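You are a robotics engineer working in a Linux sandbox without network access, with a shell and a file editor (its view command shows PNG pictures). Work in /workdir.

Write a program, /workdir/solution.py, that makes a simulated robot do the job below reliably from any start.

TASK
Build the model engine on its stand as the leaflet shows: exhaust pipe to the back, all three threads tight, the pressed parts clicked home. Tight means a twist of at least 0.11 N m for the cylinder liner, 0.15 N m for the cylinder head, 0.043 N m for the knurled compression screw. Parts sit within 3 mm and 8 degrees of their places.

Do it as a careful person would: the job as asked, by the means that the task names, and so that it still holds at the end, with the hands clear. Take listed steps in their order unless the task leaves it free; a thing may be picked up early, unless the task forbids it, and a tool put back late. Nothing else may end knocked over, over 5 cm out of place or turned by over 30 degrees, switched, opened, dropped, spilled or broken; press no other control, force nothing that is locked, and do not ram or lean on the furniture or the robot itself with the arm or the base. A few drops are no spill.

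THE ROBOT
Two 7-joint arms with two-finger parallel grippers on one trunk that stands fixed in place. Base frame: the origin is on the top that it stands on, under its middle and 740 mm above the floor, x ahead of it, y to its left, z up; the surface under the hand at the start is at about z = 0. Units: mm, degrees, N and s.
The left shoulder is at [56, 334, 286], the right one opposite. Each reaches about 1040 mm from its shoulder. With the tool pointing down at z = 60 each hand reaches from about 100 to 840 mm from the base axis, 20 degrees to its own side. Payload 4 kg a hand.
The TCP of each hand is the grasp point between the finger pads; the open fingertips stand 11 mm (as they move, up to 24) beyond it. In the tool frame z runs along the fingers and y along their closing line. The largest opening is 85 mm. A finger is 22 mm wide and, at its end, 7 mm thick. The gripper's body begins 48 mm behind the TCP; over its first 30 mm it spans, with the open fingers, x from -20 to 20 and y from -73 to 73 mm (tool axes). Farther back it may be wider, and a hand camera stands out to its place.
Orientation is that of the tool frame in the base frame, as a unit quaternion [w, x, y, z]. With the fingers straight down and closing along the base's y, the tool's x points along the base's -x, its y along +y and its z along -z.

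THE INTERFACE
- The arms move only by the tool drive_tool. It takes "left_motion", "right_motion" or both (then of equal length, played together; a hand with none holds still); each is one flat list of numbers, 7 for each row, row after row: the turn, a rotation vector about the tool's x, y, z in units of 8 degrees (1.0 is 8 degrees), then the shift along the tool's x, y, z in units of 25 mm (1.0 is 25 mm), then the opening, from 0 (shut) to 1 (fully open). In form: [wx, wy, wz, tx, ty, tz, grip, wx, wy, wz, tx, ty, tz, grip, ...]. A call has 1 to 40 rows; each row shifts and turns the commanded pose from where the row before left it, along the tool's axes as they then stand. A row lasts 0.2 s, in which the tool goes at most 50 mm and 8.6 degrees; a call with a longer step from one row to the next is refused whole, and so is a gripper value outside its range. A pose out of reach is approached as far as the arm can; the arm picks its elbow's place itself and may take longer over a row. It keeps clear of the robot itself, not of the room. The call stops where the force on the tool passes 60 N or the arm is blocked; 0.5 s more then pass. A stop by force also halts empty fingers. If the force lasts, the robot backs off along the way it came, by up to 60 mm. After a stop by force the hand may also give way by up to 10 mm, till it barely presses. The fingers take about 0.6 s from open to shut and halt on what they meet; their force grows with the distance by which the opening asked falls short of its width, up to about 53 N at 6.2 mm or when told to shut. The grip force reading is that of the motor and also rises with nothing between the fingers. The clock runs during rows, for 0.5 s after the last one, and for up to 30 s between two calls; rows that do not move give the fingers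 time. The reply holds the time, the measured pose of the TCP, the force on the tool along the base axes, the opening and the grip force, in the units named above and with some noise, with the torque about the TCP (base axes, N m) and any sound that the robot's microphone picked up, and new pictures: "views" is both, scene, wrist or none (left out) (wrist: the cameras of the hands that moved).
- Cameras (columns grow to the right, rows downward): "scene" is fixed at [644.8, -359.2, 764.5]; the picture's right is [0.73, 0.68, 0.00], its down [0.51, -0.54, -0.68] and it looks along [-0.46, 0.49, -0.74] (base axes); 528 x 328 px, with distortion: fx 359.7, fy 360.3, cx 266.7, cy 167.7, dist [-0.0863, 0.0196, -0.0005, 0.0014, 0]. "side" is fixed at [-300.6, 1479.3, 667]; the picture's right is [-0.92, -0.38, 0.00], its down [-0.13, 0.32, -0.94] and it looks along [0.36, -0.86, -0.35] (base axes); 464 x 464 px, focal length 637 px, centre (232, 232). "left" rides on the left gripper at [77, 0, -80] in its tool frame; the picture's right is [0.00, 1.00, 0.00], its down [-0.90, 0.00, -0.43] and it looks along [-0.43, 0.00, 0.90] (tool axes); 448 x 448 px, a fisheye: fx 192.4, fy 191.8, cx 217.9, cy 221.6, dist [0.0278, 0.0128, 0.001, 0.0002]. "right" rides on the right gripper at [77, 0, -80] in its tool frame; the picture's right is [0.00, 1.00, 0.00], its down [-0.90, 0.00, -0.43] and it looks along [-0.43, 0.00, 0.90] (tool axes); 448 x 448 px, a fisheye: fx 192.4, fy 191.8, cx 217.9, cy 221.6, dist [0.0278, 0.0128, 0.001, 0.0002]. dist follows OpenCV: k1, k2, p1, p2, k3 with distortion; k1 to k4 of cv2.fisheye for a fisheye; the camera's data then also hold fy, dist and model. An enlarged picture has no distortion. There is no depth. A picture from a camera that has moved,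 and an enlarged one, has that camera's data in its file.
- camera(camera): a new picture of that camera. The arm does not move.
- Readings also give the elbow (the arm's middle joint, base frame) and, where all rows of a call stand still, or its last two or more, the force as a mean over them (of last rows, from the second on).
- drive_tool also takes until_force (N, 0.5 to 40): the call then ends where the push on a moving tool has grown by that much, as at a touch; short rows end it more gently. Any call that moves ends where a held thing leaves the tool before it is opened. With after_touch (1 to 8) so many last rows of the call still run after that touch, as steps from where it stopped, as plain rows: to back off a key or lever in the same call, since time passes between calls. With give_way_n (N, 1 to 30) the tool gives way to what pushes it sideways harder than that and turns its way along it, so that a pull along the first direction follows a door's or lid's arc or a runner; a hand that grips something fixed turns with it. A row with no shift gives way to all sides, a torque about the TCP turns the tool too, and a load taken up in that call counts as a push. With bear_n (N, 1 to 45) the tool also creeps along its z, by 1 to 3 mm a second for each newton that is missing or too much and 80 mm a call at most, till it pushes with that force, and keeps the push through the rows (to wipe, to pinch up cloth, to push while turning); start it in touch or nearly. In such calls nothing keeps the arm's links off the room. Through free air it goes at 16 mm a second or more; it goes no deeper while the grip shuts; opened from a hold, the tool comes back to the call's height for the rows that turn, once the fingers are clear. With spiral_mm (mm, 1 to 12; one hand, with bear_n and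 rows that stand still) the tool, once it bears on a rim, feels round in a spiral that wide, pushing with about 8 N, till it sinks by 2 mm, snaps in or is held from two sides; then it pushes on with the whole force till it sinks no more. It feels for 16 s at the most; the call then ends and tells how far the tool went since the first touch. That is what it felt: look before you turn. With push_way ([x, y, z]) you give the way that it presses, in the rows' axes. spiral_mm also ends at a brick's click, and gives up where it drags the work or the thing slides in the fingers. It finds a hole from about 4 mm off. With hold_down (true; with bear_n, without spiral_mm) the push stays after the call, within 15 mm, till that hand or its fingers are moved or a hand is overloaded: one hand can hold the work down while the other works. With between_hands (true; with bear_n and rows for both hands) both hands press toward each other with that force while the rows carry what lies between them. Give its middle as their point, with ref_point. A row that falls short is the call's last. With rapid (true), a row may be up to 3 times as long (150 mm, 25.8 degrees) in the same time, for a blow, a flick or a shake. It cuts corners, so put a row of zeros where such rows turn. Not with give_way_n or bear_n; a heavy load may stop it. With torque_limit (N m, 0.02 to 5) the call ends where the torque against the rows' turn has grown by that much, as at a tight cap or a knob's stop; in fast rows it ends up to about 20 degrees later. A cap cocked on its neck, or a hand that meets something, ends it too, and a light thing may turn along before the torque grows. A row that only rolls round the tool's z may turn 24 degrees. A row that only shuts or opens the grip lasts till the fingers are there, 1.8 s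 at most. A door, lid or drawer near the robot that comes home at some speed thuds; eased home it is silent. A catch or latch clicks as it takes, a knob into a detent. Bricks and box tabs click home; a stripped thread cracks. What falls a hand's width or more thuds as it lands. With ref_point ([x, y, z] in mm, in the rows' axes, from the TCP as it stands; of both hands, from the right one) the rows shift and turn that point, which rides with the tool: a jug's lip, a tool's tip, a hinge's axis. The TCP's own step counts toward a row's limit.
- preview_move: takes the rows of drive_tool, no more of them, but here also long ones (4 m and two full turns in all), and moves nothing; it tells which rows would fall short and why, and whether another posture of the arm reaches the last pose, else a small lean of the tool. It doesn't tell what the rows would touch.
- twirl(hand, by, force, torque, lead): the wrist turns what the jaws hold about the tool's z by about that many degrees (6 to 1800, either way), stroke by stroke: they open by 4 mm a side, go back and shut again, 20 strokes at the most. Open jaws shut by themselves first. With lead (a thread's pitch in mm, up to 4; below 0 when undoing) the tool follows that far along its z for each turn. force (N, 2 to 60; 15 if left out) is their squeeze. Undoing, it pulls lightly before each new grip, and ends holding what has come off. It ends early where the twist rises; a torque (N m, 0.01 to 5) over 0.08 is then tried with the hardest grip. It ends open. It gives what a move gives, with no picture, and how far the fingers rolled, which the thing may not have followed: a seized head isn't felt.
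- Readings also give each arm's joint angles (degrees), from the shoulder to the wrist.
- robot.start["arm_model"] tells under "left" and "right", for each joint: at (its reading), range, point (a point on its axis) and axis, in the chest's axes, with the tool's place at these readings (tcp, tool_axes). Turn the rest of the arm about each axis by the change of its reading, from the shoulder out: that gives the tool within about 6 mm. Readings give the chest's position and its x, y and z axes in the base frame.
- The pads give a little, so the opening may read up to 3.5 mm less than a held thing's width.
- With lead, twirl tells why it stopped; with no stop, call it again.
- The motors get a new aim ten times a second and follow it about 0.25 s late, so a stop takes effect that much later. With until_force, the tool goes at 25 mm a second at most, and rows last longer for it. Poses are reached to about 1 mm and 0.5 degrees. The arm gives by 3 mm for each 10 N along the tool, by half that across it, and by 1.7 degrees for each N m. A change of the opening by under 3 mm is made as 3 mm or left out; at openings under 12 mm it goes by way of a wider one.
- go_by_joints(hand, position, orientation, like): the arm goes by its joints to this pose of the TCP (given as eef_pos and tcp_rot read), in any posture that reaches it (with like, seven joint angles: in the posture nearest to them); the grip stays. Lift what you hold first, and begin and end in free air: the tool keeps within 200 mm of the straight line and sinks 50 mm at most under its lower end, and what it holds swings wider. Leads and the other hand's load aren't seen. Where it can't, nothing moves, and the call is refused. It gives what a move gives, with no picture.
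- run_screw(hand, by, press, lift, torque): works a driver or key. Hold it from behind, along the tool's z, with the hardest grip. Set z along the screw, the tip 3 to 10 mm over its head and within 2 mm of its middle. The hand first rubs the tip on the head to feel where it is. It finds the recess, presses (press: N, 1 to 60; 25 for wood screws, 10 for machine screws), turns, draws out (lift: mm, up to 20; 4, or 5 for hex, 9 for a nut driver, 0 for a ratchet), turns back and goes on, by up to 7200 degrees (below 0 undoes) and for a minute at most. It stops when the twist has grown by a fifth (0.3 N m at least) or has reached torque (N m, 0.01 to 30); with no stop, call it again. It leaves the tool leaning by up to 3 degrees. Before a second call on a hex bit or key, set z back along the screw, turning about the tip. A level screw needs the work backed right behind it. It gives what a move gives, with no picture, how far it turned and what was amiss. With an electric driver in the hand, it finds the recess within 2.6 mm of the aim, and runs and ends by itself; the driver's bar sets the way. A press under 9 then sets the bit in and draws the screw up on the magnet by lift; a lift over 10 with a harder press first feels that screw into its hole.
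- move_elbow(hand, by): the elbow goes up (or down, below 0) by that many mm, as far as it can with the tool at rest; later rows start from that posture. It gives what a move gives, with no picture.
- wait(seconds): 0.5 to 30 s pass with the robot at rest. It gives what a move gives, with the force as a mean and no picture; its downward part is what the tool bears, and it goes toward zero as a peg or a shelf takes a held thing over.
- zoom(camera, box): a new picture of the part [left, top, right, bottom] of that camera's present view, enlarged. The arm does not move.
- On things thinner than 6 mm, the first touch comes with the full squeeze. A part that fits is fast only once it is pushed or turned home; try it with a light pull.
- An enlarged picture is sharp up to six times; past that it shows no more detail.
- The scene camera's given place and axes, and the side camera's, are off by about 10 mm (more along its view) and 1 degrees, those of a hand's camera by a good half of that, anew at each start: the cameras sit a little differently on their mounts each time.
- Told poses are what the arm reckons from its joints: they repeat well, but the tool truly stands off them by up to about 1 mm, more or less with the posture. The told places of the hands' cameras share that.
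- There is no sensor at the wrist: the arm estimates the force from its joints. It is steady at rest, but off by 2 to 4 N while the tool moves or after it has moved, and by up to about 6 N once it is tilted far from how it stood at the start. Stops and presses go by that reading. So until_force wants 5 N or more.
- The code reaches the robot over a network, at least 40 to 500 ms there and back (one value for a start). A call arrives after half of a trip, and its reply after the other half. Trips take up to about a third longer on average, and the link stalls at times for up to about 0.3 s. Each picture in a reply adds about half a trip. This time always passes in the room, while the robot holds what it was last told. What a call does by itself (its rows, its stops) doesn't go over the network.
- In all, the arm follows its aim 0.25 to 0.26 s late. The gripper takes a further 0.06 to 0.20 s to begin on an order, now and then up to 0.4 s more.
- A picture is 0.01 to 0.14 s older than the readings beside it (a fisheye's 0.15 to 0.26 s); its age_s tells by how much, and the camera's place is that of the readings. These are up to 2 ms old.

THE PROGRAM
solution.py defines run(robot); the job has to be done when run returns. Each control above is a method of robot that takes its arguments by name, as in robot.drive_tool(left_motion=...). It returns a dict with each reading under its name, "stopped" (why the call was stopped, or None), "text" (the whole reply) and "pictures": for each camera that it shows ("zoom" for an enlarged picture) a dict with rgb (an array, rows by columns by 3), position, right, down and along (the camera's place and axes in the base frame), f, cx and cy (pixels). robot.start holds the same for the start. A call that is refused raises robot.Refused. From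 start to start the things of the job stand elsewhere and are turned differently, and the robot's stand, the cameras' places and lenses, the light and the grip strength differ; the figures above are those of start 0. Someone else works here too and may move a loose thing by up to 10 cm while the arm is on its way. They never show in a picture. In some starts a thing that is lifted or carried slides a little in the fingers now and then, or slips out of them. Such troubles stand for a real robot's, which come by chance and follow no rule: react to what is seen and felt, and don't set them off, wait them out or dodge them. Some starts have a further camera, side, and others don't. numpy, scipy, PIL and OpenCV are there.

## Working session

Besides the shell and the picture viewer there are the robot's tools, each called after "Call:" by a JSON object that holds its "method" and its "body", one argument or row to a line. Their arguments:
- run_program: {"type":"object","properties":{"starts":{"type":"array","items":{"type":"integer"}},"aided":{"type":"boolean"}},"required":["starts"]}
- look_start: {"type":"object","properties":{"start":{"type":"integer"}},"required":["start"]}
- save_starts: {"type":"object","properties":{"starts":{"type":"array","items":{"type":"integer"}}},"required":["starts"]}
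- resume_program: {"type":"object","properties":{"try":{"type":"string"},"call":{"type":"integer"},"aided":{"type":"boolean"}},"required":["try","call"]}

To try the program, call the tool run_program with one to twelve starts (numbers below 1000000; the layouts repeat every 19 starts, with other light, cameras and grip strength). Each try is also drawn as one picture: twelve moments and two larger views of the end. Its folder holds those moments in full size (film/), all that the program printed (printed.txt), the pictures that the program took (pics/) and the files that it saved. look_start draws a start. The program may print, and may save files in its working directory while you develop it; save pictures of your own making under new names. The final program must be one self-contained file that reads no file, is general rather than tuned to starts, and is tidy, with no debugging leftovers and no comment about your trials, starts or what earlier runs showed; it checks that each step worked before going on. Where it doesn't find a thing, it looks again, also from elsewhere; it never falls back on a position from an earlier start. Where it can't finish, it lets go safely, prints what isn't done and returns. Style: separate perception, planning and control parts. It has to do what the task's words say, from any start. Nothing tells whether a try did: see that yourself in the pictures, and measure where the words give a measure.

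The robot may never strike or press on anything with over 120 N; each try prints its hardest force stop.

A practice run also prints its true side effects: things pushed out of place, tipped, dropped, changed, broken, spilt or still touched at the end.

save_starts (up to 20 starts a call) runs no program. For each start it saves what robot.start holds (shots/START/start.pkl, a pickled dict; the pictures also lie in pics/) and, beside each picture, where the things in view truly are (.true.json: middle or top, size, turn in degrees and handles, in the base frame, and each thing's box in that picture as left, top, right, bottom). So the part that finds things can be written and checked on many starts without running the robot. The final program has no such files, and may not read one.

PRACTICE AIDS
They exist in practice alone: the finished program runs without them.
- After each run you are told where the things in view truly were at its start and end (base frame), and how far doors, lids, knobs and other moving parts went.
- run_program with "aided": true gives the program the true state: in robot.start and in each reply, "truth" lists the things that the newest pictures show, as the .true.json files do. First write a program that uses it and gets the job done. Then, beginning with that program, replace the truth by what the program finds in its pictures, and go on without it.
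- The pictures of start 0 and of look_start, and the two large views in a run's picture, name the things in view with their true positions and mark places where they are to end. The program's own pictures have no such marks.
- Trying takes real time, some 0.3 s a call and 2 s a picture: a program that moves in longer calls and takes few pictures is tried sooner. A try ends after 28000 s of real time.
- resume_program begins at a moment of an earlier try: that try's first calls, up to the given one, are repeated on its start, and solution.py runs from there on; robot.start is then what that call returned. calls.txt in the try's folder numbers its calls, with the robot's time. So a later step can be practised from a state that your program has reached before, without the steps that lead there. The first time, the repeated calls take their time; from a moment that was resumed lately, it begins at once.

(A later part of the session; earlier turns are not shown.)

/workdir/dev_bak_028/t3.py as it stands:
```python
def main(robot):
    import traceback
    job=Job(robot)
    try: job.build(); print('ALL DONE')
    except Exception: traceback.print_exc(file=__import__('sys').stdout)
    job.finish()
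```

```bash
cd /workdir/dev; cat parts.py scene.py
```

```text
# ----------------------------------------------------------------------------
# The kit: its parts, the stand and the leaflet's steps
# ----------------------------------------------------------------------------

class Part:
    """A part of the kit. The pads may hold it between the heights of the band; for fitting it, the fingertips
    come down to the hold. Seen from above, its colours fill a spot: from an inner to an outer radius, ending
    before a third one, at a height. A part with no top and no foot is even."""

    def __init__(self, name, shape, width, band, hold, colours, spot, squeeze=7.0, even=False):
        self.name, self.shape, self.width, self.band, self.hold = name, shape, width, band, hold
        self.colours, self.spot, self.squeeze, self.even = colours, spot, squeeze, even


LINER = Part("cylinder liner", Shape([
    (10.3, 0, .7), (12.4, 0, 1), (12.4, 6, .3), (18.4, 6, .7), (18.4, 10.1, .7), (12.6, 10.1, .5), (12.6, 44.2, .7),
    (12.6, 51.8, 1), (11.1, 51.8, .5)]),
    25.2, (16, 50), 30, {"steel": 1}, (0, 13, 31, 22))
RING = Part("exhaust ring", Shape([
    (13.3, 1.1, .4), (14.1, 0, .7), (20.8, 0, 1), (20.8, 12, 1), (14.1, 12, .7), (13.3, 10.9, .4)], rod=(15, 46, 4.5, 6)),
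    41.6, (0, 12), 3, {"steel": 1, "white": 1}, (14, 20, 24, 10), even=True)
JACKET = Part("finned jacket", Shape([
    (13.1, 1.1, .5), (14, 0, .7), (22, 0, 1), (22, 21.8, 1), (14, 21.8, .7), (13.1, 20.7, .5)]),
    44, (0, 22), 5, {"red": 1}, (0, 20, 28, 15), even=True)
PISTON = Part("contra piston", Shape([
    (0, 0, 0), (9.4, 0, .3), (10.5, .9, .7), (10.5, 14.1, .7), (9.6, 15.1, 1), (0, 15.1, 0)]),
    21, (1, 14), 9, {"brass": 1}, (0, 8, 15, 12), even=True)
HEAD = Part("cylinder head", Shape([
    (3.4, 10, 0), (12.9, 10, 0), (12.9, 1, .5), (14, 0, .7), (20.9, 0, 1), (21, 20.2, .2), (20.7, 22.8, 1),
    (4.3, 22.8, .8), (3.4, 21.8, .8)]),
    42, (0, 23), 6, {"black": 1}, (0, 14, 28, 20))
SCREW = Part("compression screw", Shape([
    (0, 0, 0), (3, 0, .7), (3, 16, 0), (8.1, 16, .3), (8.1, 27.8, 1), (0, 27.8, 0)], rod=(-15, 15, 1.2, 23.8)),
    16.2, (16, 28), 18, {"steel": 0.7, "white": 0.7, "wood": 1.5}, (0, 11, 17, 19))
VENTURI = Part("venturi", Shape([
    (0, 0, 0), (4.1, 0, .5), (4.85, .6, .7), (4.85, 8, .5), (7.9, 8.1, 1), (7.9, 25.7, .7), (7.5, 25.9, .6),
    (4.4, 23.5, .6), (4.4, 15, 0), (0, 15, 0)]),
    15.8, (8, 26), 13, {"blue": 1}, (0, 7, 16, 11))
FILTER = Part("air filter", Shape([
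    (0, 7, 0), (8.4, 7, .7), (8.4, .6, .4), (8.9, 0, .4), (11.9, 0, 1), (12, 6.8, 1), (12, 18.2, .4), (10, 22.1, 1),
    (0, 24, 0)]),
    24, (0, 18), 4, {"green": 1}, (0, 11, 19, 16), squeeze=5.0)
TANK = Part("fuel tank", Shape([
    (0, 0, 0), (19, 0, 0), (20, 1.1, 1), (20, 43.9, .3), (17.1, 48.8, .7), (8, 49.1, .3), (8, 58.1, .4), (7.2, 58.9, .5),
    (0, 58.9, 0)]),
    40, (1, 44), 24, {"white": 1}, (0, 17, 34, 40), squeeze=3.0)
CAP = Part("tank cap", Shape([
    (0, 9, 0), (8.3, 9, .5), (8.3, .8, .5), (9.1, 0, .5), (11.2, 0, .4), (11.5, .7, .7), (11.5, 8.1, .6),
    (11.5, 13.1, .7), (10.6, 14.3, .7), (0, 14.3, 0)]),
    23, (0, 13), 3, {"yellow": 1}, (0, 9, 17, 12), squeeze=3.0)


class Stand:
    """The stand with the crankcase. Its centre is under the plate's middle, x leads to the back
    and y to the propeller shaft."""

    BORE, INTAKE, CRADLE = np.array([[0, 10.3, 68.4], [0, 58.3, 60.1], [0, -64.2, 26.2]])
    SIZE, PLATE = np.array([97.4, 196.8]), 12.6
    axis = Z

    def __init__(self, centre, yaw):
        self.centre, self.yaw, self.rot = np.array(centre, float), yaw, turn(Z, yaw)
        self.score = self.fit = 0.0

    def at(self, point):
        return self.centre + np.asarray(point, float) @ self.rot.T

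    def moved(self, step):
        return Stand(self.centre + step[:3] * [1, 1, 0], self.yaw + np.degrees(step[5]))

    def edges(self, view=None, with_rod=False):
        corners = np.array([[-1, -1], [1, -1], [1, 1], [-1, 1], [-1, -1]]) * self.SIZE / 2
        lines = [segment([*a, self.PLATE], [*b, self.PLATE], 3.5) for a, b in zip(corners, corners[1:])]
        for (x, y, z), radii in ((self.BORE, (17.3, 13.9)), (self.INTAKE, (8.4, 5.6)), (self.CRADLE, (24.0, 20.5)),
                                 (self.BORE + 18.5 * Z, (9.2,))):
            lines += [circle(radius, z, (x, y), 1.7) for radius in radii]
        for x, y, z in ((32.9, 25.1, 35.8), (32.2, 17.6, 39.6)):
            for side in (-1, 1):
                lines.append(segment([side * x, 10.4 - y, z], [side * x, 10.4 + y, z], 2))
                lines += [segment([side * x, 10.4 + end, z], [side * (x - 10), 10.4 + end, z], 1.4) for end in (-y, y)]
        points, tangents = joined(lines)
        return self.at(points), tangents @ self.rot.T, np.ones(len(points))

    def plate(self):
        return Box(self.at(self.PLATE / 2 * Z), [*(self.SIZE + 3), self.PLATE], self.rot)

    def solids(self):
        """What stands on the plate."""
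        posts = [Cylinder(self.at(top * [1, 1, 0]), self.at(top), radius) for top, radius in
                 ((self.BORE, 19), (self.BORE + 20 * Z, 10), (self.INTAKE, 9), (self.CRADLE, 24.5))]
        shafts = [Cylinder(self.at(start), self.at(end), radius) for start, end, radius in (
            ([0, -16, 38], [0, 33, 38], 21), ([0, 33, 38], [0, 110, 38], 15), ([0, 58, 49], [46, 58, 49], 5))]
        return posts + shafts + [Box(self.at([0, 10, 21]), [68, 52, 42], self.rot)]


class Step:
    """A step of the leaflet: a part, what it goes onto, and where its foot ends on the stand. The part meets
    its host at the entry and comes to lie at the rest, both over that end; then it is made fast."""

    def __init__(self, part, host, foot, entry, rest, fastening=None):
        self.part, self.host, self.foot = part, host, foot
        self.entry, self.rest, self.fastening = entry, rest, fastening
        self.seated_under = rest + min(3.0, (entry - rest) / 2)

    def goal(self, stand, yaw=0.0, rise=0.0):
        shape = self.part.shape
        return Pose(shape, stand.at(self.foot + (rise + shape.length / 2) * Z), turn(Z, yaw))

    def goals(self, stand):
        """The poses in which the part may be let go; only the exhaust pipe has to point a certain way."""
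        return [self.goal(stand, stand.yaw + yaw, self.rest) for yaw in ((0,) if self.part is RING else range(0, 360, 15))]

    def misfit(self, pose, stand):
        """How far a part is beside and over its end."""
        error = pose.centre - self.goal(stand).centre
        return np.linalg.norm(error[:2]), error[2]

    def is_seated(self, pose, stand):
        beside, over = self.misfit(pose, stand)
        return beside < 4 + pose.tilt / 5 and -3 < over < self.seated_under and pose.tilt < 12

    def is_home(self, pose, stand):
        beside, over = self.misfit(pose, stand)
        aimed = self.part is not RING or abs(wrap(pose.yaw - stand.yaw)) < 8
        return beside < 2.8 and abs(over) < 2.6 and pose.tilt < 6 and aimed


STEPS = (
    Step(LINER, "stand", Stand.BORE - 6.2 * Z, 25.0, 3.0, "thread"),
    Step(RING, LINER, Stand.BORE + 3.8 * Z, 41.7, 0.0),
    Step(JACKET, LINER, Stand.BORE + 15.8 * Z, 29.7, 0.0),
    Step(PISTON, LINER, Stand.BORE + 37.6 * Z, 8.0, 1.5, "click"),
    Step(HEAD, LINER, Stand.BORE + 38.0 * Z, 7.6, 3.0, "thread"),
    Step(SCREW, HEAD, Stand.BORE + 52.8 * Z, 8.2, 3.0, "knurl"),
    Step(VENTURI, "stand", Stand.INTAKE - 8.0 * Z, 8.0, 1.6, "click"),
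    Step(FILTER, VENTURI, Stand.INTAKE + 11.9 * Z, 6.0, 1.0, "click"),
    Step(TANK, "stand", Stand.CRADLE - 14.0 * Z, 14.0, 0.0),
    Step(CAP, TANK, Stand.CRADLE + 36.8 * Z, 8.0, 2.0, "click"),
)
KIT = [step.part for step in STEPS]


def step_of(part):
    return STEPS[KIT.index(part)]


def calibrate(hand, views, stand):
    """Finds the stand and the true seat of the hand's camera together, and returns the stand."""
    def state(x):
        hand.mount = x[:3], from_rotvec(np.radians(x[3:6]))
        return Stand(stand.centre + [x[6], x[7], 0], stand.yaw + x[8])

    def errors(x):
        points = state(x).edges()[0]
        gaps = [np.sum((view.project(points) - found) * normals, axis=1) * weight
                for view, (found, normals, weight) in zip(views, matches)]
        return np.concatenate(gaps + [x * [.2, .2, .15, 2, 2, 2, .05, .05, .3]])

    x, offsets = np.zeros(9), square_grid(40, 2)
    for reach, sliding in ((2.5, True), (2.5, True), (2.5, False), (2, False), (1.5, False), (1.2, False)):
        points, tangents, _ = state(x).edges()
        matches = []
        for view in views:
            pixels, normals, seen = view.trace(points, tangents)
            if sliding:
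                pixels = pixels + offsets[np.argmax(view.support(pixels, normals, offsets, 2.0) @ seen)]
            found, strength = view.snap(pixels, normals, reach)
            matches.append((found, normals, np.sqrt(strength) * (seen > 0)))
        x = least_squares(errors, x, loss="soft_l1" if sliding else "cauchy", f_scale=0.5 * reach, max_nfev=12).x
    return rate(state(x), views)


class Scene:
    """What is known of the table: fixed things, the stand, and where the parts are, exactly or roughly."""

    def __init__(self, start):
        self.trunk = [Cylinder([0, 0, 0], [0, 0, 65], 55), Box([-15, 0, 62], [180, 60, 125]),
                      Cylinder([0, 0, 100], [-200, 0, 1000], 22)]
        self.fixed = {"table": Box([300, 0, -50], [3000, 3000, 100]), "unseen": Box([450, 0, 110], [600, 1400, 220])}
        for hand in ("left", "right"):
            base = Chain(start, hand).base * [1, 1, 0]
            self.fixed[hand] = Cylinder(base, base + 330 * Z, 55)
        self.stand = self.board = None
        self.poses, self.rough, self.mounted = {}, {}, set()
        self.clicks = 0

    def listen(self, reply):
        """Counts the fits that were heard to click home, less those that came loose."""
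        heard = str(reply.get("heard"))
        self.clicks += heard.count("snap") + heard.count("click") - heard.count("pop")

    def solids(self, without=()):
        solids = self.trunk + [solid for name, solid in self.fixed.items() if name not in without]
        return solids + self.things(without)

    def things(self, without=()):
        """The solids of the stand and of the parts."""
        solids = self.stand.solids() if self.stand and "stand" not in without else []
        solids += [self.stand.plate()] if solids and "plate" not in without else []
        for part in KIT:
            if part in self.poses and part not in without:
                solids += self.poses[part].solids()
            elif part in self.rough and part not in without:
                reach = part.shape.reach
                solids.append(Cylinder(self.rough[part] - reach * Z, self.rough[part] + min(reach, 30) * Z, reach + 2))
        return solids

    def screens(self):
        """The fixed things that hide the table's top."""
        return self.trunk + [self.fixed[name] for name in ("left", "right", "leaflet", "holder") if name in self.fixed]

    def place_of(self, part):
        return self.poses[part].centre if part in self.poses else self.rough.get(part)

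    def forget(self, part):
        self.poses.pop(part, None)
        self.rough.pop(part, None)
        self.mounted.discard(part)

    def note_fall(self, part, pose):
        """A part that left the hand is to be sought on its seat if it was over that, or else right below."""
        step = step_of(part)
        if step.misfit(pose, self.stand)[0] < 12:
            self.poses[part] = step.goal(self.stand, pose.yaw, step.rest)
            self.mounted.add(part)
        else:
            self.rough[part] = np.append(pose.centre[:2], self.level_at(pose.centre) + part.shape.radius)

    def move_stand(self, stand):
        for part in self.mounted:
            self.poses[part] = self.poses[part].seen_from(self.stand.centre, self.stand.rot).carried(stand.centre, stand.rot)
        self.stand = stand

    def level_at(self, point):
        """The height of the top under a point."""
        tops = [box.centre[2] + box.half[2] for box in (self.board, self.stand.plate())
                if box.distance(np.append(point[:2], box.centre[2])) < 0]
        return max(tops, default=0.0)

    def free_spots(self, part, near):
        """Places on the board with room around them, the handiest first."""
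        board = self.board
        grid = square_grid(max(board.half), 15.0)
        grid = grid[(np.abs(grid) < board.half[:2] - 32).all(axis=1)]
        spots = board.centre + np.column_stack([grid, np.full(len(grid), board.half[2])]) @ board.rot.T
        room = distance_to(self.solids((part, "table", "board")), spots + 10 * Z)
        cost = np.linalg.norm(spots - near, axis=1) / 250 + 90 / room.clip(1, 85)
        for hand in ("left", "right"):
            cost += np.maximum(0, 290 - self.fixed[hand].distance(spots)) / 60
        chosen = []
        for i in np.argsort(cost):
            if room[i] > part.shape.reach + 8 and all(np.linalg.norm(spots[i] - spot) > 55 for spot in chosen):
                chosen.append(spots[i])
        return chosen
```

```bash
cd /workdir/dev; cat lookout.py job.py
```

```text
# ----------------------------------------------------------------------------
# Control: leading the cameras about
# ----------------------------------------------------------------------------

SWEEPS = [[(x, y) for y in (380, 190, 0, -380, -190) for x in (170, 440)],
          [(x, y) for y in (480, 285, 95, -480, -285, -95) for x in (110, 320)]]
GOOD_FIT, FAIR_FIT, POOR_FIT = 0.5, 0.4, 0.33
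TABLE_HALF_WIDTH = 630.0


class Lookout:
    """Takes the pictures that are needed and keeps the scene up to date."""

    def __init__(self, hands, scene):
        self.hands, self.scene = hands, scene

    def handiest(self, point):
        """Both hands, first the one that is better placed for a point."""
        def awkwardness(hand):
            reach = np.linalg.norm((point - hand.chain.base)[:2])
            return max(reach - 330, 4 * (330 - reach)) - 80 * (not hand.parked)
        return sorted(self.hands, key=awkwardness)

    def screened(self, views, thing):
        """Tells the views what may hide a thing from them."""
        for view in views:
            view.blockers = view.near_things + self.scene.screens() + self.scene.things((thing,))
        return views

    def view_from(self, hand, point, radius, distance, toward, screens=()):
        """A list of the picture from that side, which is empty if the camera cannot get there."""
        posture = choose_view(hand, point, radius, distance, toward, screens)
        return [hand.zoom(point, radius)] if posture is not None and hand.try_travel(posture) else []

    def views_around(self, hand, point, radius, distance, screens=()):
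        views, first = [], heading(hand.camera()[0] - point)
        for bearing, tilt in ((0, 28), (120, 28), (240, 28), (60, 28), (180, 28), (300, 28), (0, 0)):
            if len(views) < 3:
                views += self.view_from(hand, point, radius, distance, slanted(first + bearing, tilt), screens)
        return views

    def views_from_above(self, stations):
        return [view for x, y in stations
                for view in self.view_from(self.hands[int(y < -50)], np.array([x, y, 10.0]), 185, 460, Z)]

    def views_over(self, point):
        return self.views_from_above([point[:2] + [0, 70], point[:2] - [0, 70]])

    def survey(self):
        """Maps the table and finds how the hands' cameras sit."""
        views = []
        for stations in SWEEPS:
            views += self.views_from_above(stations)
            board = find_board(views)
            self.scene.stand = board and find_stand(views, board)
            if self.scene.stand:
                break
        else:
            raise NoWay("the board with the stand is not to be seen")
        self.map_table(views)
        for hand in self.handiest(self.scene.stand.centre):
            self.calibrate(hand)
        self.map_table(views)
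        if len(self.scene.rough) < len(KIT):
            self.map_table(views + self.views_from_above(SWEEPS[1]))

    def survey_again(self):
        self.review()
        self.map_table(self.views_from_above(SWEEPS[0]))

    def map_table(self, views):
        scene = self.scene
        loose = [part for part in KIT if part not in scene.mounted]
        board = scene.board = find_board(views) or scene.board
        scene.fixed.pop("leaflet", None)
        leaflet = Overview(views, board, scene.screens() + scene.things(loose)).find_leaflet()
        scene.fixed["leaflet"] = leaflet or Box(board.centre + board.rot @ [330, 0, 140], [200, 700, 300], board.rot)
        overview = Overview(views, board, scene.screens() + scene.things(loose))
        scene.rough = overview.find_parts(loose)
        scene.poses = {part: pose for part, pose in scene.poses.items() if part not in scene.rough}
        scene.fixed.pop("unseen", None)
        scene.fixed.update(board=board, clutter=overview.find_clutter(scene.rough))
        for side in (-1, 1):
            scene.fixed[side] = Box([300, board.centre[1] + side * (TABLE_HALF_WIDTH + 100), 500], [2000, 200, 1000])
        log("map", board.centre, scene.stand.centre, leaflet is not None, [(p.name[-4:], miss(p, q)) for p, q in scene.rough.items()])

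    def calibrate(self, hand):
        views = []
        for _ in range(2):
            for posture in calibration_postures(hand, self.scene.stand):
                if hand.try_travel(posture):
                    views.append(hand.zoom(self.scene.stand.at([0, 0, 35]), 115))
            stand = calibrate(hand, views, self.scene.stand)
            log("calibrated", hand.name, len(views), stand.centre, stand.yaw, stand.fit, hand.mount[0])
            if stand.fit > 0.45:
                self.scene.stand = stand
                return
            hand.mount, views = (np.zeros(3), np.eye(3)), []
            self.find_stand_again()
        raise NoWay("the %s camera does not show the stand well enough" % hand.name)

    def find_stand_again(self):
        scene = self.scene
        stand = find_stand(self.views_over(scene.stand.centre), scene.board, scene.stand if scene.mounted else None)
        if stand is None:
            raise NoWay("the stand is no longer to be seen")
        scene.move_stand(stand)

    def locate(self, part):
        """The exact pose of a part. It is sought at its last place, then around there, then all over the table."""
        for place, least in self.likely_places(part):
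            pose = self.measure(part, place)
            if pose and pose.fit > least:
                self.scene.forget(part)
                self.scene.poses[part] = pose
                if part is SCREW and pose.tilt < 5 and abs(pose.foot[2] - BOARD_SIZE[2]) < 3:
                    self.scene.fixed["holder"] = Cylinder(pose.foot, pose.foot + 14 * Z, 12.5)
                return pose
        raise NoWay("the %s is nowhere to be seen" % part.name)

    def likely_places(self, part):
        """Places to seek a part at, each with the least fit that will do there."""
        scene = self.scene
        if scene.place_of(part) is not None:
            yield scene.place_of(part), FAIR_FIT
            if part in scene.mounted:
                self.review()
                yield scene.place_of(part), POOR_FIT
                scene.mounted.discard(part)
            yield from self.sightings(part, self.views_over(scene.place_of(part)))
        yield from self.sightings(part, self.views_from_above(SWEEPS[0]))
        yield from self.sightings(part, self.views_over(scene.stand.centre), scene.stand.plate())
        yield from self.sightings(part, self.views_from_above(SWEEPS[1]))

    def sightings(self, part, views, plate=None):
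        scene = self.scene
        screens = scene.screens() + scene.things((part, "plate") if plate else (part,))
        places = Overview(views, scene.board, screens).sightings(part, plate) if views else []
        return [(place + bool(plate) * Stand.PLATE * Z, POOR_FIT) for place in places]

    def measure(self, part, near):
        """The pose that suits the part best near a point, or None if the place cannot be seen."""
        scene, views = self.scene, []
        screens = scene.screens() + scene.things((part,)) + [scene.fixed["clutter"]]
        for hand in self.handiest(near):
            if len(views) < 2:
                views += self.views_around(hand, near, part.shape.reach + 16, 215, screens)
        if len(self.screened(views, part)) < 2:
            return None
        poses = [track(scene.poses[part], views, 5, 3, 4)] if part in scene.mounted else []
        poses = [find_rod(pose, views) if part.shape.rod else pose for pose in poses]
        if not any(pose.fit > GOOD_FIT for pose in poses):
            poses.append(search(part.shape, near, views))
        pose = best_of(poses)
        pose = rested(pose.flipped() if part.even and pose.tilt > 90 else pose, views, scene.level_at(pose.centre))
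        log("measured", part.name, views[0].hand.name, len(views), pose.centre, "tilt %.1f fit %.2f" % (pose.tilt, pose.fit), true_of(part))
        return pose

    def glance(self, hand, thing, pose, reach, point=None):
        """Follows a thing in one picture from where the hand is."""
        view = hand.zoom(pose.centre, pose.shape.reach + 12) if point is None else hand.zoom(point, 45)
        return track(pose, self.screened([view], thing), reach)

    def follow_engine(self, hand, thing, point):
        """Shifts the whole engine to where the stand, or a part on it, is seen. Tells whether it was seen."""
        scene = self.scene
        known = scene.stand if thing == "stand" else scene.poses[thing]
        seen = self.glance(hand, thing, known, 6, point if thing == "stand" else None)
        log("follow", getattr(thing, "name", thing), seen.centre - known.centre, "fit %.2f" % seen.fit)
        if seen.fit > POOR_FIT:
            scene.move_stand(seen if thing == "stand" else scene.stand.moved(np.append(seen.centre - known.centre, 0 * Z)))
        return seen.fit > POOR_FIT

    def gripped(self, hand, part, pose):
        """How a part sits between the pads that have just closed on it, in the tool's frame."""
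        pose = pose.seen_from(hand.p, hand.R)
        pose = pose.moved(np.append(-pose.centre[1] * Y, np.cross(pose.axis, unit(pose.axis * [1, 0, 1]))))
        view = hand.zoom(hand.p + hand.R @ pose.centre, part.shape.reach + 12)
        seen = track(pose.carried(hand.p, hand.R), self.screened([view], part), 2, 0.3, 0.8).seen_from(hand.p, hand.R)
        log("gripped", seen.centre - pose.centre, np.degrees(np.cross(pose.axis, seen.axis)), hand.p + hand.R @ seen.centre, true_of(part))
        return seen

    def check_held(self, hand):
        """Looks how the part sits in the hand, and tells whether it has kept its seat."""
        if hand.width < hand.opening + 0.8:
            hand.lose()
        view = hand.zoom(hand.load().centre, hand.part.shape.reach + 12)
        view.blockers, before = hand.fingers(), hand.held
        seen = find_in_hand(hand.load(), view, hand.p + hand.R[:, 2] * (fingertip(hand.width) - 8), hand.R[:, 1])
        hand.held = seen.seen_from(hand.p, hand.R)
        log("in hand", hand.held.centre - before.centre, np.degrees(np.cross(before.axis, hand.held.axis)), "fit %.2f" % seen.fit, seen.centre, true_of(hand.part))
        return np.linalg.norm(hand.held.centre - before.centre) < 2 and angle_between(hand.held.axis, before.axis) < 3

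    def review(self):
        """Pictures of the engine from three sides; the stand is followed in them."""
        scene = self.scene
        for _ in range(2):
            hand = next((hand for hand in self.hands if hand.part), self.handiest(scene.stand.centre)[0])
            views = self.views_around(hand, scene.stand.at([0, 0, 70]), 105, 270)
            if views:
                stand = track(scene.stand, self.screened(views, "stand"), 9)
                log("review", hand.name, len(views), stand.centre, stand.yaw, stand.fit)
                if stand.fit > POOR_FIT:
                    scene.move_stand(stand)
                    return views
            self.find_stand_again()
        raise NoWay("the engine cannot be made out")

    def inspect(self, step, views):
        """How a part sits on the engine in the pictures of a review."""
        part = step.part
        expected = step.goal(self.scene.stand, self.scene.poses[part].yaw)
        pose = track(expected, self.screened(views, part), 3, 3, 2)
        pose = find_rod(pose, views) if part.shape.rod else pose
        self.scene.poses[part] = step.goal(self.scene.stand, pose.yaw)
        log("inspect", part.name, pose.centre - expected.centre, "tilt %.1f yaw %.1f fit %.2f" % (pose.tilt, pose.yaw, pose.fit), true_of(part))
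        return pose

    def confirms(self, step, views):
        pose = self.inspect(step, views)
        return pose.fit > POOR_FIT and step.is_home(pose, self.scene.stand)

    def pipe_error(self):
        """By how many degrees the exhaust pipe points away from the back."""
        return wrap(self.inspect(step_of(RING), self.review()).yaw - self.scene.stand.yaw)

    def bar_lag(self, hand):
        """By how many degrees the screw's bar lags behind the open fingers that stand around it."""
        yaw = heading(hand.R[:, 0])
        screw = Pose(SCREW.shape, hand.p - (SCREW.hold + fingertip(SCREW.width) - SCREW.shape.length / 2) * Z, turn(Z, yaw))
        views = self.screened([hand.zoom(screw.centre + 8 * Z, 26)], SCREW)
        screw = find_rod(track(screw, views, 3, 1.5), views, range(-12, 50, 2))
        log("bar", wrap(screw.yaw - yaw, 180), screw.centre, screw.fit, true_of(SCREW))
        return wrap(screw.yaw - yaw, 180)


# ----------------------------------------------------------------------------
# The job
# ----------------------------------------------------------------------------

ATTEMPTS, SURVEYS = 16, 3


class Job:
    def __init__(self, robot):
        self.scene = Scene(robot.start)
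        self.hands = [Hand(robot, name, self.scene) for name in ("left", "right")]
        for hand, other in zip(self.hands, self.hands[::-1]):
            hand.planner.other, hand.planner.other_solids = other, other.solids()
        self.lookout = Lookout(self.hands, self.scene)
        self.handler = Handler(self.hands, self.scene, self.lookout)
        self.fastener = Fastener(self.scene, self.lookout)
        self.done = []

    def build(self):
        self.prepare()
        self.assemble()

    def prepare(self):
        for hand in self.hands:
            hand.rise(max(0.0, 390 - hand.p[2]))
        for _ in range(SURVEYS):
            try:
                for hand in self.hands:
                    hand.back_off()
                    hand.park()
                return self.lookout.survey()
            except NoWay as trouble:
                print("Looking again: %s." % trouble)
        raise NoWay("the table could not be made out")

    def assemble(self):
        for step in STEPS[len(self.done):]:
            checkpoint(self, step.part.name.split()[-1])
            self.install(step)
            self.done.append(step)
        self.look_over()

    def install(self, step):
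        """Works on a step until it is seen to be done. If troubles pile up, the whole table is looked at anew."""
        self.scene.clicks, fast, troubles, surveys = 0, False, 0, 0
        for _ in range(ATTEMPTS):
            try:
                self.handler.free_hands()
                if troubles >= 3:
                    if surveys == SURVEYS:
                        break
                    troubles, surveys = 0, surveys + 1
                    self.lookout.survey_again()
                if fast or self.seat(step):
                    fast = self.fasten(step)
                    if fast and self.lookout.confirms(step, self.lookout.review()):
                        return
                    fast = fast and step.fastening is not None
            except Exception as trouble:
                print("Looking again: %s." % trouble)
                log("LOST", repr(trouble), "" if isinstance(trouble, (Lost, NoWay)) else __import__("traceback").format_exc())
                fast, troubles = False, troubles + (1 if isinstance(trouble, Lost) else 3)
        raise NoWay("the %s would not go on" % step.part.name)

    def seat(self, step):
        """Brings a part a move nearer to its seat, and tells whether it is on it."""
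        part, scene = step.part, self.scene
        pose = self.lookout.locate(part)
        if not step.is_seated(pose, scene.stand):
            hands = self.lookout.handiest(pose.centre)
            grip, lying = plan_fitting(hands, step, pose, scene.stand), None
            if grip is None:
                grip, lying = plan_turning(hands, part, pose)
            self.handler.take(grip)
            if lying is not None or not self.handler.insert(grip.hand, step):
                self.handler.set_down(grip.hand, bool(lying))
                return False
            if part is SCREW:
                self.fastener.start_screw(grip.hand)
            self.handler.let_go(grip.hand, step.goal(scene.stand, grip.hand.load().yaw, step.rest), step.entry + 40)
        scene.mounted.add(part)
        return part not in (RING, HEAD) or self.fastener.aim_pipe()

    def fasten(self, step):
        if step.fastening == "thread":
            return self.fastener.tighten(step.part)
        if step.fastening == "knurl":
            return self.fastener.tighten_screw()
        return step.fastening is None or self.fastener.press(step.part)

    def look_over(self):
        """Takes a step off the list of those done if its part is no longer seen at its place."""
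        doubtful = [step for step in self.done if step.part not in (LINER, PISTON)]
        for _ in range(3):
            views = self.lookout.review() if doubtful else []
            doubtful = [step for step in doubtful if not self.lookout.confirms(step, views)]
        self.done = [step for step in self.done if step not in doubtful]

    def finish(self):
        """Leaves the hands empty and clear."""
        for attempt in range(4):
            try:
                for hand in self.hands:
                    if hand.part and attempt > 1:
                        self.handler.put_down_here(hand)
                self.handler.free_hands()
                for hand in self.hands:
                    hand.park()
                return
            except Exception as trouble:
                print("Clearing the hands: %s." % trouble)

    def report(self):
        left = [step.part.name for step in STEPS if step not in self.done]
        print("Not done: %s." % ", ".join(left) if left else "The engine is built.")
        for part in KIT:
            if self.fastener.silent.count(part) > 1:
                print("No click was heard from the %s." % part.name)
```

```bash
cd /workdir/dev; cat handler.py rec.py t3.py
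```

```text
# ----------------------------------------------------------------------------
# Control: taking, setting down and fitting parts
# ----------------------------------------------------------------------------

class Handler:
    def __init__(self, hands, scene, lookout):
        self.hands, self.scene, self.lookout = hands, scene, lookout

    def take(self, grip):
        """Takes a part and lifts it."""
        hand, part = grip.hand, grip.part
        hand.set_opening(grip.opening)
        hand.travel(grip.posture)
        seen = self.lookout.glance(hand, part, grip.pose, 3)
        log("hover", hand.name, "lean", grip.lean, seen.centre - grip.pose.centre, "fit %.2f" % seen.fit)
        if seen.fit < 0.3 or np.linalg.norm(seen.centre - grip.pose.centre) > 3.5:
            raise Lost("the %s is no longer where it was seen" % part.name)
        p = grip.p + seen.centre - grip.pose.centre
        if not hand.descend(p, grip.R):
            raise Lost("the fingers met something on the way to the %s" % part.name)
        hand.set_opening(part.width - part.squeeze)
        if not hand.holds(part):
            hand.set_opening(grip.opening)
            raise Lost("the fingers did not close on the %s" % part.name)
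        hand.held, hand.part = self.lookout.gripped(hand, part, seen), part
        self.scene.forget(part)
        hand.rise(HOVER)

    def let_go(self, hand, pose, rise):
        part, hand.part, hand.held = hand.part, None, None
        self.scene.poses[part] = pose
        hand.set_opening(part.width + 9)
        hand.rise(rise)

    def set_down(self, hand, lying):
        """Puts the held part on a free place of the board, standing or lying if that can be done."""
        part, near = hand.part, hand.load().centre
        for _ in range(3):
            rest = plan_rest(hand, part, hand.held, near, lying) or plan_rest(hand, part, hand.held, near, not lying)
            goal, posture, _ = rest or plan_any_rest(hand, near)
            log("set down at", goal.centre, goal.tilt)
            hand.travel(posture)
            if self.lookout.check_held(hand):
                break
        p, R = tool_for(hand.held, goal)
        if hand.descend(p + 5 * Z, R, 1.0):
            hand.line(p - 4 * Z, R, step=1.0, until_force=5)
        log("set down", hand.p - p)
        self.let_go(hand, hand.load(), HOVER)

    def insert(self, hand, step):
        """Brings the held part onto its seat, and tells whether it got there."""
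        for _ in range(5):
            goal, posture, cost = best_goal(hand, step.part, hand.held, step.goals(self.scene.stand), step.entry + SIGHT)
            if not np.isfinite(cost):
                break
            hand.travel(posture)
            if not self.lookout.check_held(hand):
                continue
            if not self.lookout.follow_engine(hand, step.host, goal.at(step.entry - step.rest)):
                self.lookout.review()
            elif self.lower(hand, step, step.goal(self.scene.stand, goal.yaw)):
                return True
        return False

    def lower(self, hand, step, goal):
        p, R = tool_for(hand.held, goal)
        if hand.descend(p + (step.entry + 4) * Z, R, 0.4):
            hand.line(p + (step.rest - 1.5) * Z, R, step=2, until_force=6)
            log("touch", hand.p - p)
            hand.bear(7)
            log("bear", hand.p - p, "rest", step.rest)
            if hand.p[2] - p[2] > step.seated_under:
                hand.bear(9, spiral_mm=4)
                log("spiral", hand.p - p, hand.stopped)
            if hand.p[2] - p[2] < step.seated_under and np.linalg.norm((hand.p - p)[:2]) < 4.5:
                return True
        hand.line(p + (step.entry + SIGHT) * Z, R, step=10)
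        return False

    def free_hands(self):
        """Draws the hands back from whatever they are close to, and empties them."""
        for hand in self.hands:
            hand.back_off()
            if hand.part:
                self.set_down(hand, False)

    def put_down_here(self, hand):
        """Lowers the held part until it rests on whatever is below."""
        hand.line(hand.p - hand.load().bottom() * Z, step=4, until_force=6)
        self.let_go(hand, hand.load(), HOVER)


# ----------------------------------------------------------------------------
# Control: making parts fast
# ----------------------------------------------------------------------------

TWIST, KNURL_TWIST = 0.3, 0.25
PRESSES, LAST_PUSH = (15, 22, 30, 38, 45), 16.0
BAR_ROOM, BAR_PLAY, PIPE_AT = 40.0, 22.0, 36.0


class Fastener:
    def __init__(self, scene, lookout):
        self.scene, self.lookout = scene, lookout
        self.silent = []

    def come_to(self, part, height, opening, yaws=range(0, 360, 15), roll=None):
        """Brings a hand down over a seated part, with the TCP at this height over the part's foot."""
        def place():
            return self.scene.poses[part].foot + height * Z

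        frames = np.array([tool_frame(yaw) for yaw in yaws])
        hands = self.lookout.handiest(place())
        hand, _, R, posture = best_approach(hands, place(), frames, opening, (part,), roll)
        hand.set_opening(opening)
        hand.travel(posture)
        if not self.lookout.follow_engine(hand, HEAD if part is SCREW else part, None):
            raise Lost("the %s is not on its seat" % part.name)
        if not hand.descend(place(), R, 0.4):
            raise Lost("the fingers met something at the %s" % part.name)
        return hand

    def tighten(self, part):
        """Screws a part down until a further turn no longer moves it."""
        hand = self.come_to(part, part.hold + fingertip(part.width), part.width + 9)
        for _ in range(7):
            rolled, reached = hand.twirl(1500, TWIST)
            log("twirl", rolled, reached, hand.p)
            if reached and rolled < 20:
                break
        hand.rise(HOVER)
        return reached and rolled < 20

    def start_screw(self, hand):
        """Turns the screw into its thread while it is still held."""
        upright = angle_between(hand.R[:, 2], -Z) < 10
        degrees = min(120.0 if upright else 45.0, 150 - hand.roll)
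        hand.swing(hand.load().centre, max(0.0, degrees), lead=1.0, torque_limit=KNURL_TWIST)

    def tighten_screw(self):
        """Turns the knurl half a turn at a time, with the bar between the pads, until the pads slip on it."""
        yaw = self.scene.poses[SCREW].yaw
        hand = self.come_to(SCREW, SCREW.hold + fingertip(SCREW.width), BAR_ROOM, (yaw, yaw + 180), roll=-70)
        centre, lowest, stiff, tight = hand.p.copy(), hand.p[2] - 3, False, False
        hand.swing(centre, -self.lookout.bar_lag(hand), rate=8)
        for _ in range(20):
            hand.set_opening(SCREW.width - 3)
            if not hand.holds(SCREW):
                hand.set_opening(BAR_ROOM)
                raise Lost("the fingers did not close on the %s" % SCREW.name)
            if stiff:
                rolled = hand.swing(centre, BAR_PLAY, lead=1.0)
            else:
                rolled = hand.swing(centre, np.clip(90 - hand.roll, 40, 180), lead=1.0, torque_limit=KNURL_TWIST)
            stopped = bool(hand.stopped)
            hand.set_opening(BAR_ROOM)
            lag = self.lookout.bar_lag(hand)
            log("stroke", rolled, stopped, hand.p - centre, hand.name, hand.roll)
            tight, stiff = stiff and rolled > 12 and lag > rolled - 8, stopped or lag > 8
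            if tight or (rolled < 12 and not stopped):
                break
            hand.swing(centre, -lag - 180 * (hand.roll - lag > 45), rate=8)
            centre[2] = max(centre[2] - (rolled - lag) / 360, lowest)
            hand.settle(centre, tool_frame(heading(hand.R[:, 1]) - 90))
        hand.rise(HOVER)
        return tight

    def press(self, part):
        """Presses a part home with the shut fingertips, harder and harder until it clicks.
        One that has borne the hardest push twice is left as it is."""
        hand = self.come_to(part, part.shape.length + fingertip(0) + 6, 0.0)
        start = hand.p.copy()
        hand.line(start - 12 * Z, step=2, until_force=6)
        log("press touch", hand.p - start + 6 * Z)
        for force in PRESSES:
            hand.bear(force)
            log("press", force, hand.p - start + 6 * Z, self.scene.clicks)
            if self.scene.clicks > 0:
                break
        else:
            hand.line(hand.p - LAST_PUSH * Z, step=1.5)
            log("last push", hand.p - start + 6 * Z, self.scene.clicks, hand.stopped)
        hand.line(start + HOVER * Z, step=12)
        if self.scene.clicks <= 0:
            self.silent.append(part)
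        return self.scene.clicks > 0 or self.silent.count(part) > 1

    def aim_pipe(self):
        """Sets the exhaust pipe to the back, which can be done until the head clamps its ring."""
        for _ in range(6):
            if abs(self.lookout.pipe_error()) < 4 or abs(error := self.lookout.pipe_error()) < 4:
                return True
            self.turn_pipe(error)
        return False

    def turn_pipe(self, error):
        """Takes the exhaust pipe loosely between the fingers and swings it round."""
        ring = self.scene.poses[RING]
        frames = np.array([tool_frame(ring.yaw + flip, pitch) for flip in (0, 180) for pitch in (-30, -15, 0, 15, 30)])
        places = ring.centre + PIPE_AT * ring.rot[:, 0] - (fingertip(12) - 6) * frames[:, :, 2]
        hand, p, R, posture = best_approach(self.lookout.handiest(ring.centre), places, frames, 24.0, (RING,))
        hand.set_opening(24)
        hand.travel(posture)
        hand.zoom(ring.centre, 60)
        if hand.descend(p, R):
            hand.set_opening(10)
            hand.swing(ring.centre, np.clip(error, -40, 40), rate=3, until_force=12)
            hand.set_opening(24)
        hand.rise(HOVER)


# ---- development only ----
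import pickle, time
np.set_printoptions(precision=2, suppress=True, linewidth=170)
class Recorder:
    def __init__(s, robot, verbose=False):
        s.robot=robot; s.start=robot.start; s.Refused=robot.Refused; s.log=[]; s.verbose=verbose; s.tag=''
    def __getattr__(s, name):
        f=getattr(s.robot,name)
        def g(**k):
            try: r=f(**k)
            except s.Refused as x:
                s.log.append((name,k,{'refused':str(x),'pictures':{}},s.tag)); note('   REFUSED',len(s.log),name,str(x)[:150]); raise
            e={a:b for a,b in r.items() if a!='pictures'}
            e['pictures']={c:{a:(b if a!='rgb' else cv2.imencode('.png',b)[1]) for a,b in p.items()} for c,p in (r.get('pictures') or {}).items()}
            s.log.append((name,k,e,s.tag))
            if r.get('truth'): TRUE.update(truth(r))
            x=extra(r)
            if name not in('zoom','camera') and (s.verbose or (any(w in x for w in ('sound','hear','click','crack','thud','stopped','block')) and 'changed by as much' not in x and 'torque asked' not in x)): note('   >',len(s.log),name,x[:400])
            return r
        return g
    def save(s):
        pickle.dump({'start':s.start,'log':s.log},open('log.pkl','wb'))
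def truth(r):
    return {t['name']:t for t in r['truth']}
def extra(r):
    keys=('clock','left_','right_','chest ')
    return ' | '.join(l for l in r['text'].split('\n') if not l.startswith(keys) and 'joints allow' not in l)

TRUE={}
TRACE=[None]
def note(*a): print(*a,file=TRACE[0],flush=True)
def true_of(part):
    for n,t in TRUE.items():
        if part.name in n: return 'true %s t%s y%s'%(t['centre'],t['tilt'],t['yaw'])
    return ''
def log(*a): note('[%d]'%len(REC.log),*[round(v,2) if isinstance(v,float) else v for v in a])
def miss(part,q):
    for n,t in TRUE.items():
        if part.name in n: return round(float(np.linalg.norm((q-t['centre'])[:2])))
class _P(pickle.Pickler):
    def persistent_id(s,o):
        if isinstance(o,Recorder): return 'rec'
        if isinstance(o,Part): return 'p:'+o.name
        if isinstance(o,Shape): return 's:'+[p.name for p in KIT if p.shape is o][0]
        if isinstance(o,type) and o.__name__ in globals() and globals()[o.__name__] is o and o.__module__==__name__: return 'c:'+o.__name__
class _U(pickle.Unpickler):
    def persistent_load(s,i):
        if i=='rec': return REC
        if i[0]=='c': return globals()[i[2:]]
        p=[p for p in KIT if p.name==i[2:]][0]
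        return p if i[0]=='p' else p.shape
def checkpoint(obj,name):
    _P(open('cp_%s.pkl'%name,'wb'),protocol=1).dump(obj); note('CP',name,len(REC.log))
def restore(path): return _U(open(path,'rb')).load()
def run(robot):
    global REC
    TRACE[0]=open('trace.txt','w')
    REC=Recorder(robot)
    if robot.start.get('truth'): TRUE.update(truth(robot.start))
    try: main(REC)
    finally: REC.save()
def main(robot):
    import traceback
    job=Job(robot)
    try: job.build()
    except Exception: traceback.print_exc(file=__import__('sys').stdout)
    job.finish(); job.report()
```

```bash
cd /workdir/dev; cat shape.py
```

```text
class Shape:
    """A turned part. The profile's corners are (radius, height over the foot, how plainly the rim shows),
    from the inside over the foot and up the outside; a rod may stand out along the part's x."""

    CELL = 0.2

    def __init__(self, profile, rod=None):
        self.profile, self.rod = np.array(profile, float), rod
        self.radius, self.length = self.profile[:, :2].max(axis=0)
        self.reach = max(np.hypot(self.radius, self.length / 2), rod[1] if rod else 0)
        corners = np.vstack([self.profile[:, :2], self.profile[::-1, :2] * [-1, 1]]) + [self.radius + 1, 1]
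        grid = np.zeros((int((self.length + 2) / self.CELL), int((2 * self.radius + 2) / self.CELL)), np.uint8)
        for half in np.split(corners, 2):
            cv2.fillPoly(grid, [np.round(half / self.CELL * 16).astype(np.int32)], 1, shift=4)
        self.grid = cv2.erode(grid, np.ones((3, 3), np.uint8)).astype(bool)
        self.drums = [(max(a[0], b[0]), a[1], b[1]) for a, b in zip(self.profile, self.profile[1:]) if b[1] > a[1]]
        rims = [(circle(r, h, spacing=self.reach / 14), plain) for r, h, plain in self.profile if plain > 0]
        self.rims = *joined([rim for rim, _ in rims]), np.concatenate([[plain] * len(rim[0]) for rim, plain in rims])

    def contains(self, points):
        row = ((points[..., 2] + 1) / self.CELL + 0.5).astype(int)
        column = ((np.hypot(points[..., 0], points[..., 1]) + self.radius + 1) / self.CELL + 0.5).astype(int)
        return self.grid[np.clip(row, 0, len(self.grid) - 1), np.minimum(column, self.grid.shape[1] - 1)]

    def outlines(self, eye):
        """The lines along which the sides turn away from an eye in the part's frame."""
        across, bearing = np.hypot(eye[0], eye[1]) + 1e-6, np.arctan2(eye[1], eye[0])
        lines = []
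        for (r0, h0, _), (r1, h1, _) in zip(self.profile[:-1], self.profile[1:]):
            if h1 - h0 > 2:
                cosine = (r0 + (r1 - r0) / (h1 - h0) * (eye[2] - h0)) / across
                for side in ((-1, 1) if abs(cosine) < 1 else ()):
                    angle = bearing + side * np.arccos(cosine)
                    out = np.array([np.cos(angle), np.sin(angle), 0])
                    lines.append(segment(r0 * out + h0 * Z, r1 * out + h1 * Z, self.reach / 14))
        return lines

    def rod_outlines(self, eye):
        start, end, radius, height = self.rod
        out = radius * unit(np.cross(X, eye - height * Z))
        lines = [segment(start * X + height * Z + side * out, end * X + height * Z + side * out, self.reach / 25)
                 for side in (-1, 1)]
        for x in (start, end):
            points, tangents = circle(radius, x, spacing=self.reach / 14)
            lines.append((points[:, [2, 0, 1]] + height * Z, tangents[:, [2, 0, 1]]))
        return lines

    def edges(self, eye, with_rod=True):
        """Points, tangents and weights of the edges that the part itself does not hide."""
        lines = self.outlines(eye) + (self.rod_outlines(eye) if self.rod and with_rod else [])
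        points, tangents = joined([self.rims] + lines)
        weights = np.append(self.rims[2], np.ones(len(points) - len(self.rims[2])))
        steps = 0.6 * (3.4 * self.reach) ** np.linspace(0, 1, 22)
        shown = ~self.contains(points[:, None] + unit(eye - points)[:, None] * steps[:, None]).any(axis=1)
        return points[shown], tangents[shown], weights[shown]


class Pose:
    """Where a part's middle is and how the part is turned; its z leads from the foot to the top."""

    def __init__(self, shape, centre, rot):
        self.shape, self.centre, self.rot = shape, np.array(centre, float), np.array(rot, float)
        self.score = self.fit = 0.0

    @property
    def axis(self):
        return self.rot[:, 2]

    @property
    def foot(self):
        return self.at(0)

    @property
    def tilt(self):
        return angle_between(self.axis, Z)

    @property
    def yaw(self):
        return heading(self.rot[:, 0])

    def at(self, height):
        return self.centre + self.axis * (height - self.shape.length / 2)

    def moved(self, step):
        return Pose(self.shape, self.centre + step[:3], from_rotvec(step[3:]) @ self.rot)

    def flipped(self):
        other = copy.copy(self)
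        other.rot = self.rot @ turn(X, 180)
        return other

    def carried(self, p, R):
        """This pose, given in a frame at p and R, in the frame around that one."""
        return Pose(self.shape, p + R @ self.centre, R @ self.rot)

    def seen_from(self, p, R):
        return Pose(self.shape, (self.centre - p) @ R, R.T @ self.rot)

    def solids(self):
        solids = [Cylinder(self.at(low), self.at(high), radius) for radius, low, high in self.shape.drums]
        if self.shape.rod:
            start, end, radius, height = self.shape.rod
            solids.append(Cylinder(*(self.at(height) + x * self.rot[:, 0] for x in (start, end)), radius))
        return solids

    def bottom(self):
        """The height of the part's lowest point."""
        lean = np.sqrt(max(0.0, 1 - self.axis[2] ** 2))
        return min(self.at(height)[2] - radius * lean for radius, height, _ in self.shape.profile)

    def edges(self, view, with_rod=True):
        points, tangents, weights = self.shape.edges((view.place - self.foot) @ self.rot, with_rod)
        return points @ self.rot.T + self.foot, tangents @ self.rot.T, weights


def sphere_directions(count):
    height = np.linspace(1, -1, count)
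    angle = np.arange(count) * np.pi * (3 - np.sqrt(5))
    return np.column_stack([np.sqrt(1 - height ** 2) * np.cos(angle), np.sqrt(1 - height ** 2) * np.sin(angle), height])


def square_grid(reach, step):
    line = np.arange(-(reach // step), reach // step + 1) * step
    return np.stack(np.meshgrid(line, line), axis=-1).reshape(-1, 2)


EDGE_BY_CHANCE = 0.3


def slide(pose, views, reach, step, with_rod=False):
    """Slides the part's outline over each picture and moves the part to where the best places meet."""
    offsets = square_grid(reach, step)
    normal, pull, score = 0.02 * np.eye(3), 0.02 * pose.centre, 0.0
    for view in views:
        points, tangents, weights = pose.edges(view, with_rod)
        pixels, normals, seen = view.trace(points, tangents)
        scale = view.scale(pose.centre)
        scores = (view.support(pixels, normals, offsets * scale, step * scale * 0.6) - EDGE_BY_CHANCE) @ (weights * seen)
        ray = unit(view.rays(view.project(pose.centre) + offsets[scores.argmax()] * scale))
        across = np.eye(3) - np.outer(ray, ray)
        normal, pull, score = normal + across, pull + across @ view.place, score + scores.max()
    found = pose.moved(np.append(np.linalg.solve(normal, pull) - pose.centre, np.zeros(3)))
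    found.score = score
    return found


def rate(pose, views, with_rod=True):
    """Sets how much of the part's edges the pictures bear out, in sum (score) and on average (fit)."""
    borne = total = 0.0
    for view in views:
        points, tangents, weights = pose.edges(view, with_rod)
        pixels, normals, seen = view.trace(points, tangents)
        blur = max(1.0, 0.3 * view.scale(pose.centre))
        borne += view.support(pixels, normals, np.zeros((1, 2)), blur)[0] @ (weights * seen)
        total += weights @ seen
    pose.score, pose.fit = borne - EDGE_BY_CHANCE * total, borne / max(total, 1.0)
    return pose


def refine(pose, views, reaches=(1.5, 1.0, 0.7, 0.5, 0.35, 0.3), with_rod=True, prior=None):
    """Draws the part's edges onto those of the pictures. A prior is a pose and its 6 x 6 stiffness."""
    for reach in reaches:
        rows, errors, trust = [], [], []
        for view in views:
            points, tangents, weights = pose.edges(view, with_rod)
            pixels, normals, seen = view.trace(points, tangents)
            scale = view.scale(pose.centre)
            found, strength = view.snap(pixels, normals, max(1.0, reach * scale))
            error = np.sum((found - pixels) * normals, axis=1) / scale
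            push = view.lift(points, normals) / scale
            rows.append(np.hstack([push, np.cross(points - pose.centre, push)]))
            errors.append(error)
            trust.append(weights * seen * strength / (1 + (error / reach) ** 2))
        J, error, weight = np.vstack(rows), np.concatenate(errors), np.concatenate(trust)
        normal, pull = J.T @ (J * weight[:, None]) + np.diag([0.1] * 3 + [10.0] * 3), J.T @ (weight * error)
        if prior:
            expected, stiffness = prior
            normal = normal + stiffness
            pull = pull + stiffness @ np.append(expected.centre - pose.centre, np.cross(pose.axis, expected.axis))
        pose = pose.moved(np.linalg.solve(normal, pull))
    return rate(pose, views, with_rod)


def stiffness(shift, spin):
    """A prior's weights from the deviations to be expected, in mm and degrees."""
    return np.diag(1 / np.append(np.broadcast_to(shift, 3), np.radians(np.broadcast_to(spin, 3))) ** 2)


def best_of(poses):
    return max(poses, key=lambda pose: pose.score)


def track(pose, views, reach, rise=0.3, lean=0.3):
    """Follows a thing that may have shifted sideways, and by about so much in height and tilt."""
    ray = np.mean([unit(pose.centre - view.place) for view in views], axis=0)
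    for step in (reach / 6, 0.5):
        shift = slide(pose, views, 6 * step, step).centre - pose.centre
        pose = pose.moved(np.append(shift - ray * shift[2] / ray[2], np.zeros(3)))
    return refine(pose, views, with_rod=False, prior=(pose, stiffness((3, 3, rise), (lean, lean, 3))))


def find_rod(pose, views, angles=range(0, 360, 3)):
    """Turns the part about its axis until its rod matches the pictures."""
    turned = best_of(rate(Pose(pose.shape, pose.centre, pose.rot @ turn(Z, angle)), views) for angle in angles)
    return refine(turned, views, (0.7, 0.5, 0.35, 0.3), prior=(pose, stiffness(0.2, (0.3, 0.3, 10))))


def search(shape, near, views, reach=12.0):
    """The pose of a part that lies near a point, turned any way."""
    step = max(1.2, shape.reach / 12)
    rough = [slide(Pose(shape, near, frame_about(axis)), views, reach, step) for axis in sphere_directions(260)]
    picked = []
    for pose in sorted(rough, key=lambda p: -p.score):
        if len(picked) < 5 and all(angle_between(pose.axis, other.axis) > 22 for other in picked):
            picked.append(pose)
    picked += [rough[0], rough[-1]]
    picked += [pose.flipped() for pose in picked[:3]]
    best = best_of(refine(slide(pose, views, 3 * step, step * 0.6), views, with_rod=False) for pose in picked)
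    best = best_of([best, refine(best.flipped(), views, with_rod=False)])
    return find_rod(best, views) if shape.rod else best


def rested(pose, views, level):
    """A part that seems to stand nearly square on a top is taken to stand quite so, if the pictures allow it."""
    tilt = 180 * round(pose.tilt / 180)
    if abs(pose.tilt - tilt) > 7 or abs(pose.bottom() - level) > 4:
        return pose
    square = Pose(pose.shape, [*pose.centre[:2], level + pose.shape.length / 2], turn(Z, pose.yaw) @ turn(X, tilt))
    square = refine(square, views, (0.7, 0.5, 0.35, 0.3), prior=(square, stiffness((3, 3, 0.05), (0.02, 0.02, 1))))
    return square if square.score > 0.7 * pose.score else pose


def find_in_hand(expected, view, pads, closing):
    """The pose of a held part. It may have slid down between the pads, or turned about their closing line."""
    frame = np.kron(np.eye(2), frame_about(closing))
    firm = frame @ stiffness((0.6, 0.6, 0.3), 1.0) @ frame.T
    arm = expected.axis * ((expected.centre - pads) @ expected.axis)
    sink = np.append(4 * unit(np.cross(closing, np.cross(closing, Z))), np.zeros(3))
    swing = np.radians(8) * np.append(np.cross(closing, arm), closing)
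    loose = np.linalg.inv(np.linalg.inv(firm) + np.outer(sink, sink) + np.outer(swing, swing))
    kept = refine(expected, [view], prior=(expected, firm))
    rough = [slide(expected.moved(a * sink + b * swing), [view], 4, 1.0, with_rod=True)
             for a in range(-1, 5) for b in np.arange(-5, 5.1, 0.5)]
    starts = sorted(rough, key=lambda pose: -pose.score)[:4] + [kept]
    moved = best_of(refine(pose, [view], prior=(expected, loose)) for pose in starts)
    ends = np.array([view.project(np.array([pose.foot, pose.at(pose.shape.length)])) for pose in (expected, kept, moved)])
    _, kept_is_off, moved_is_off = np.linalg.norm(ends - ends[0], axis=2).max(axis=1) > view.scale(kept.centre)
    return moved if moved_is_off and moved.score > (0.8 if kept_is_off else 1.2) * kept.score else kept
```

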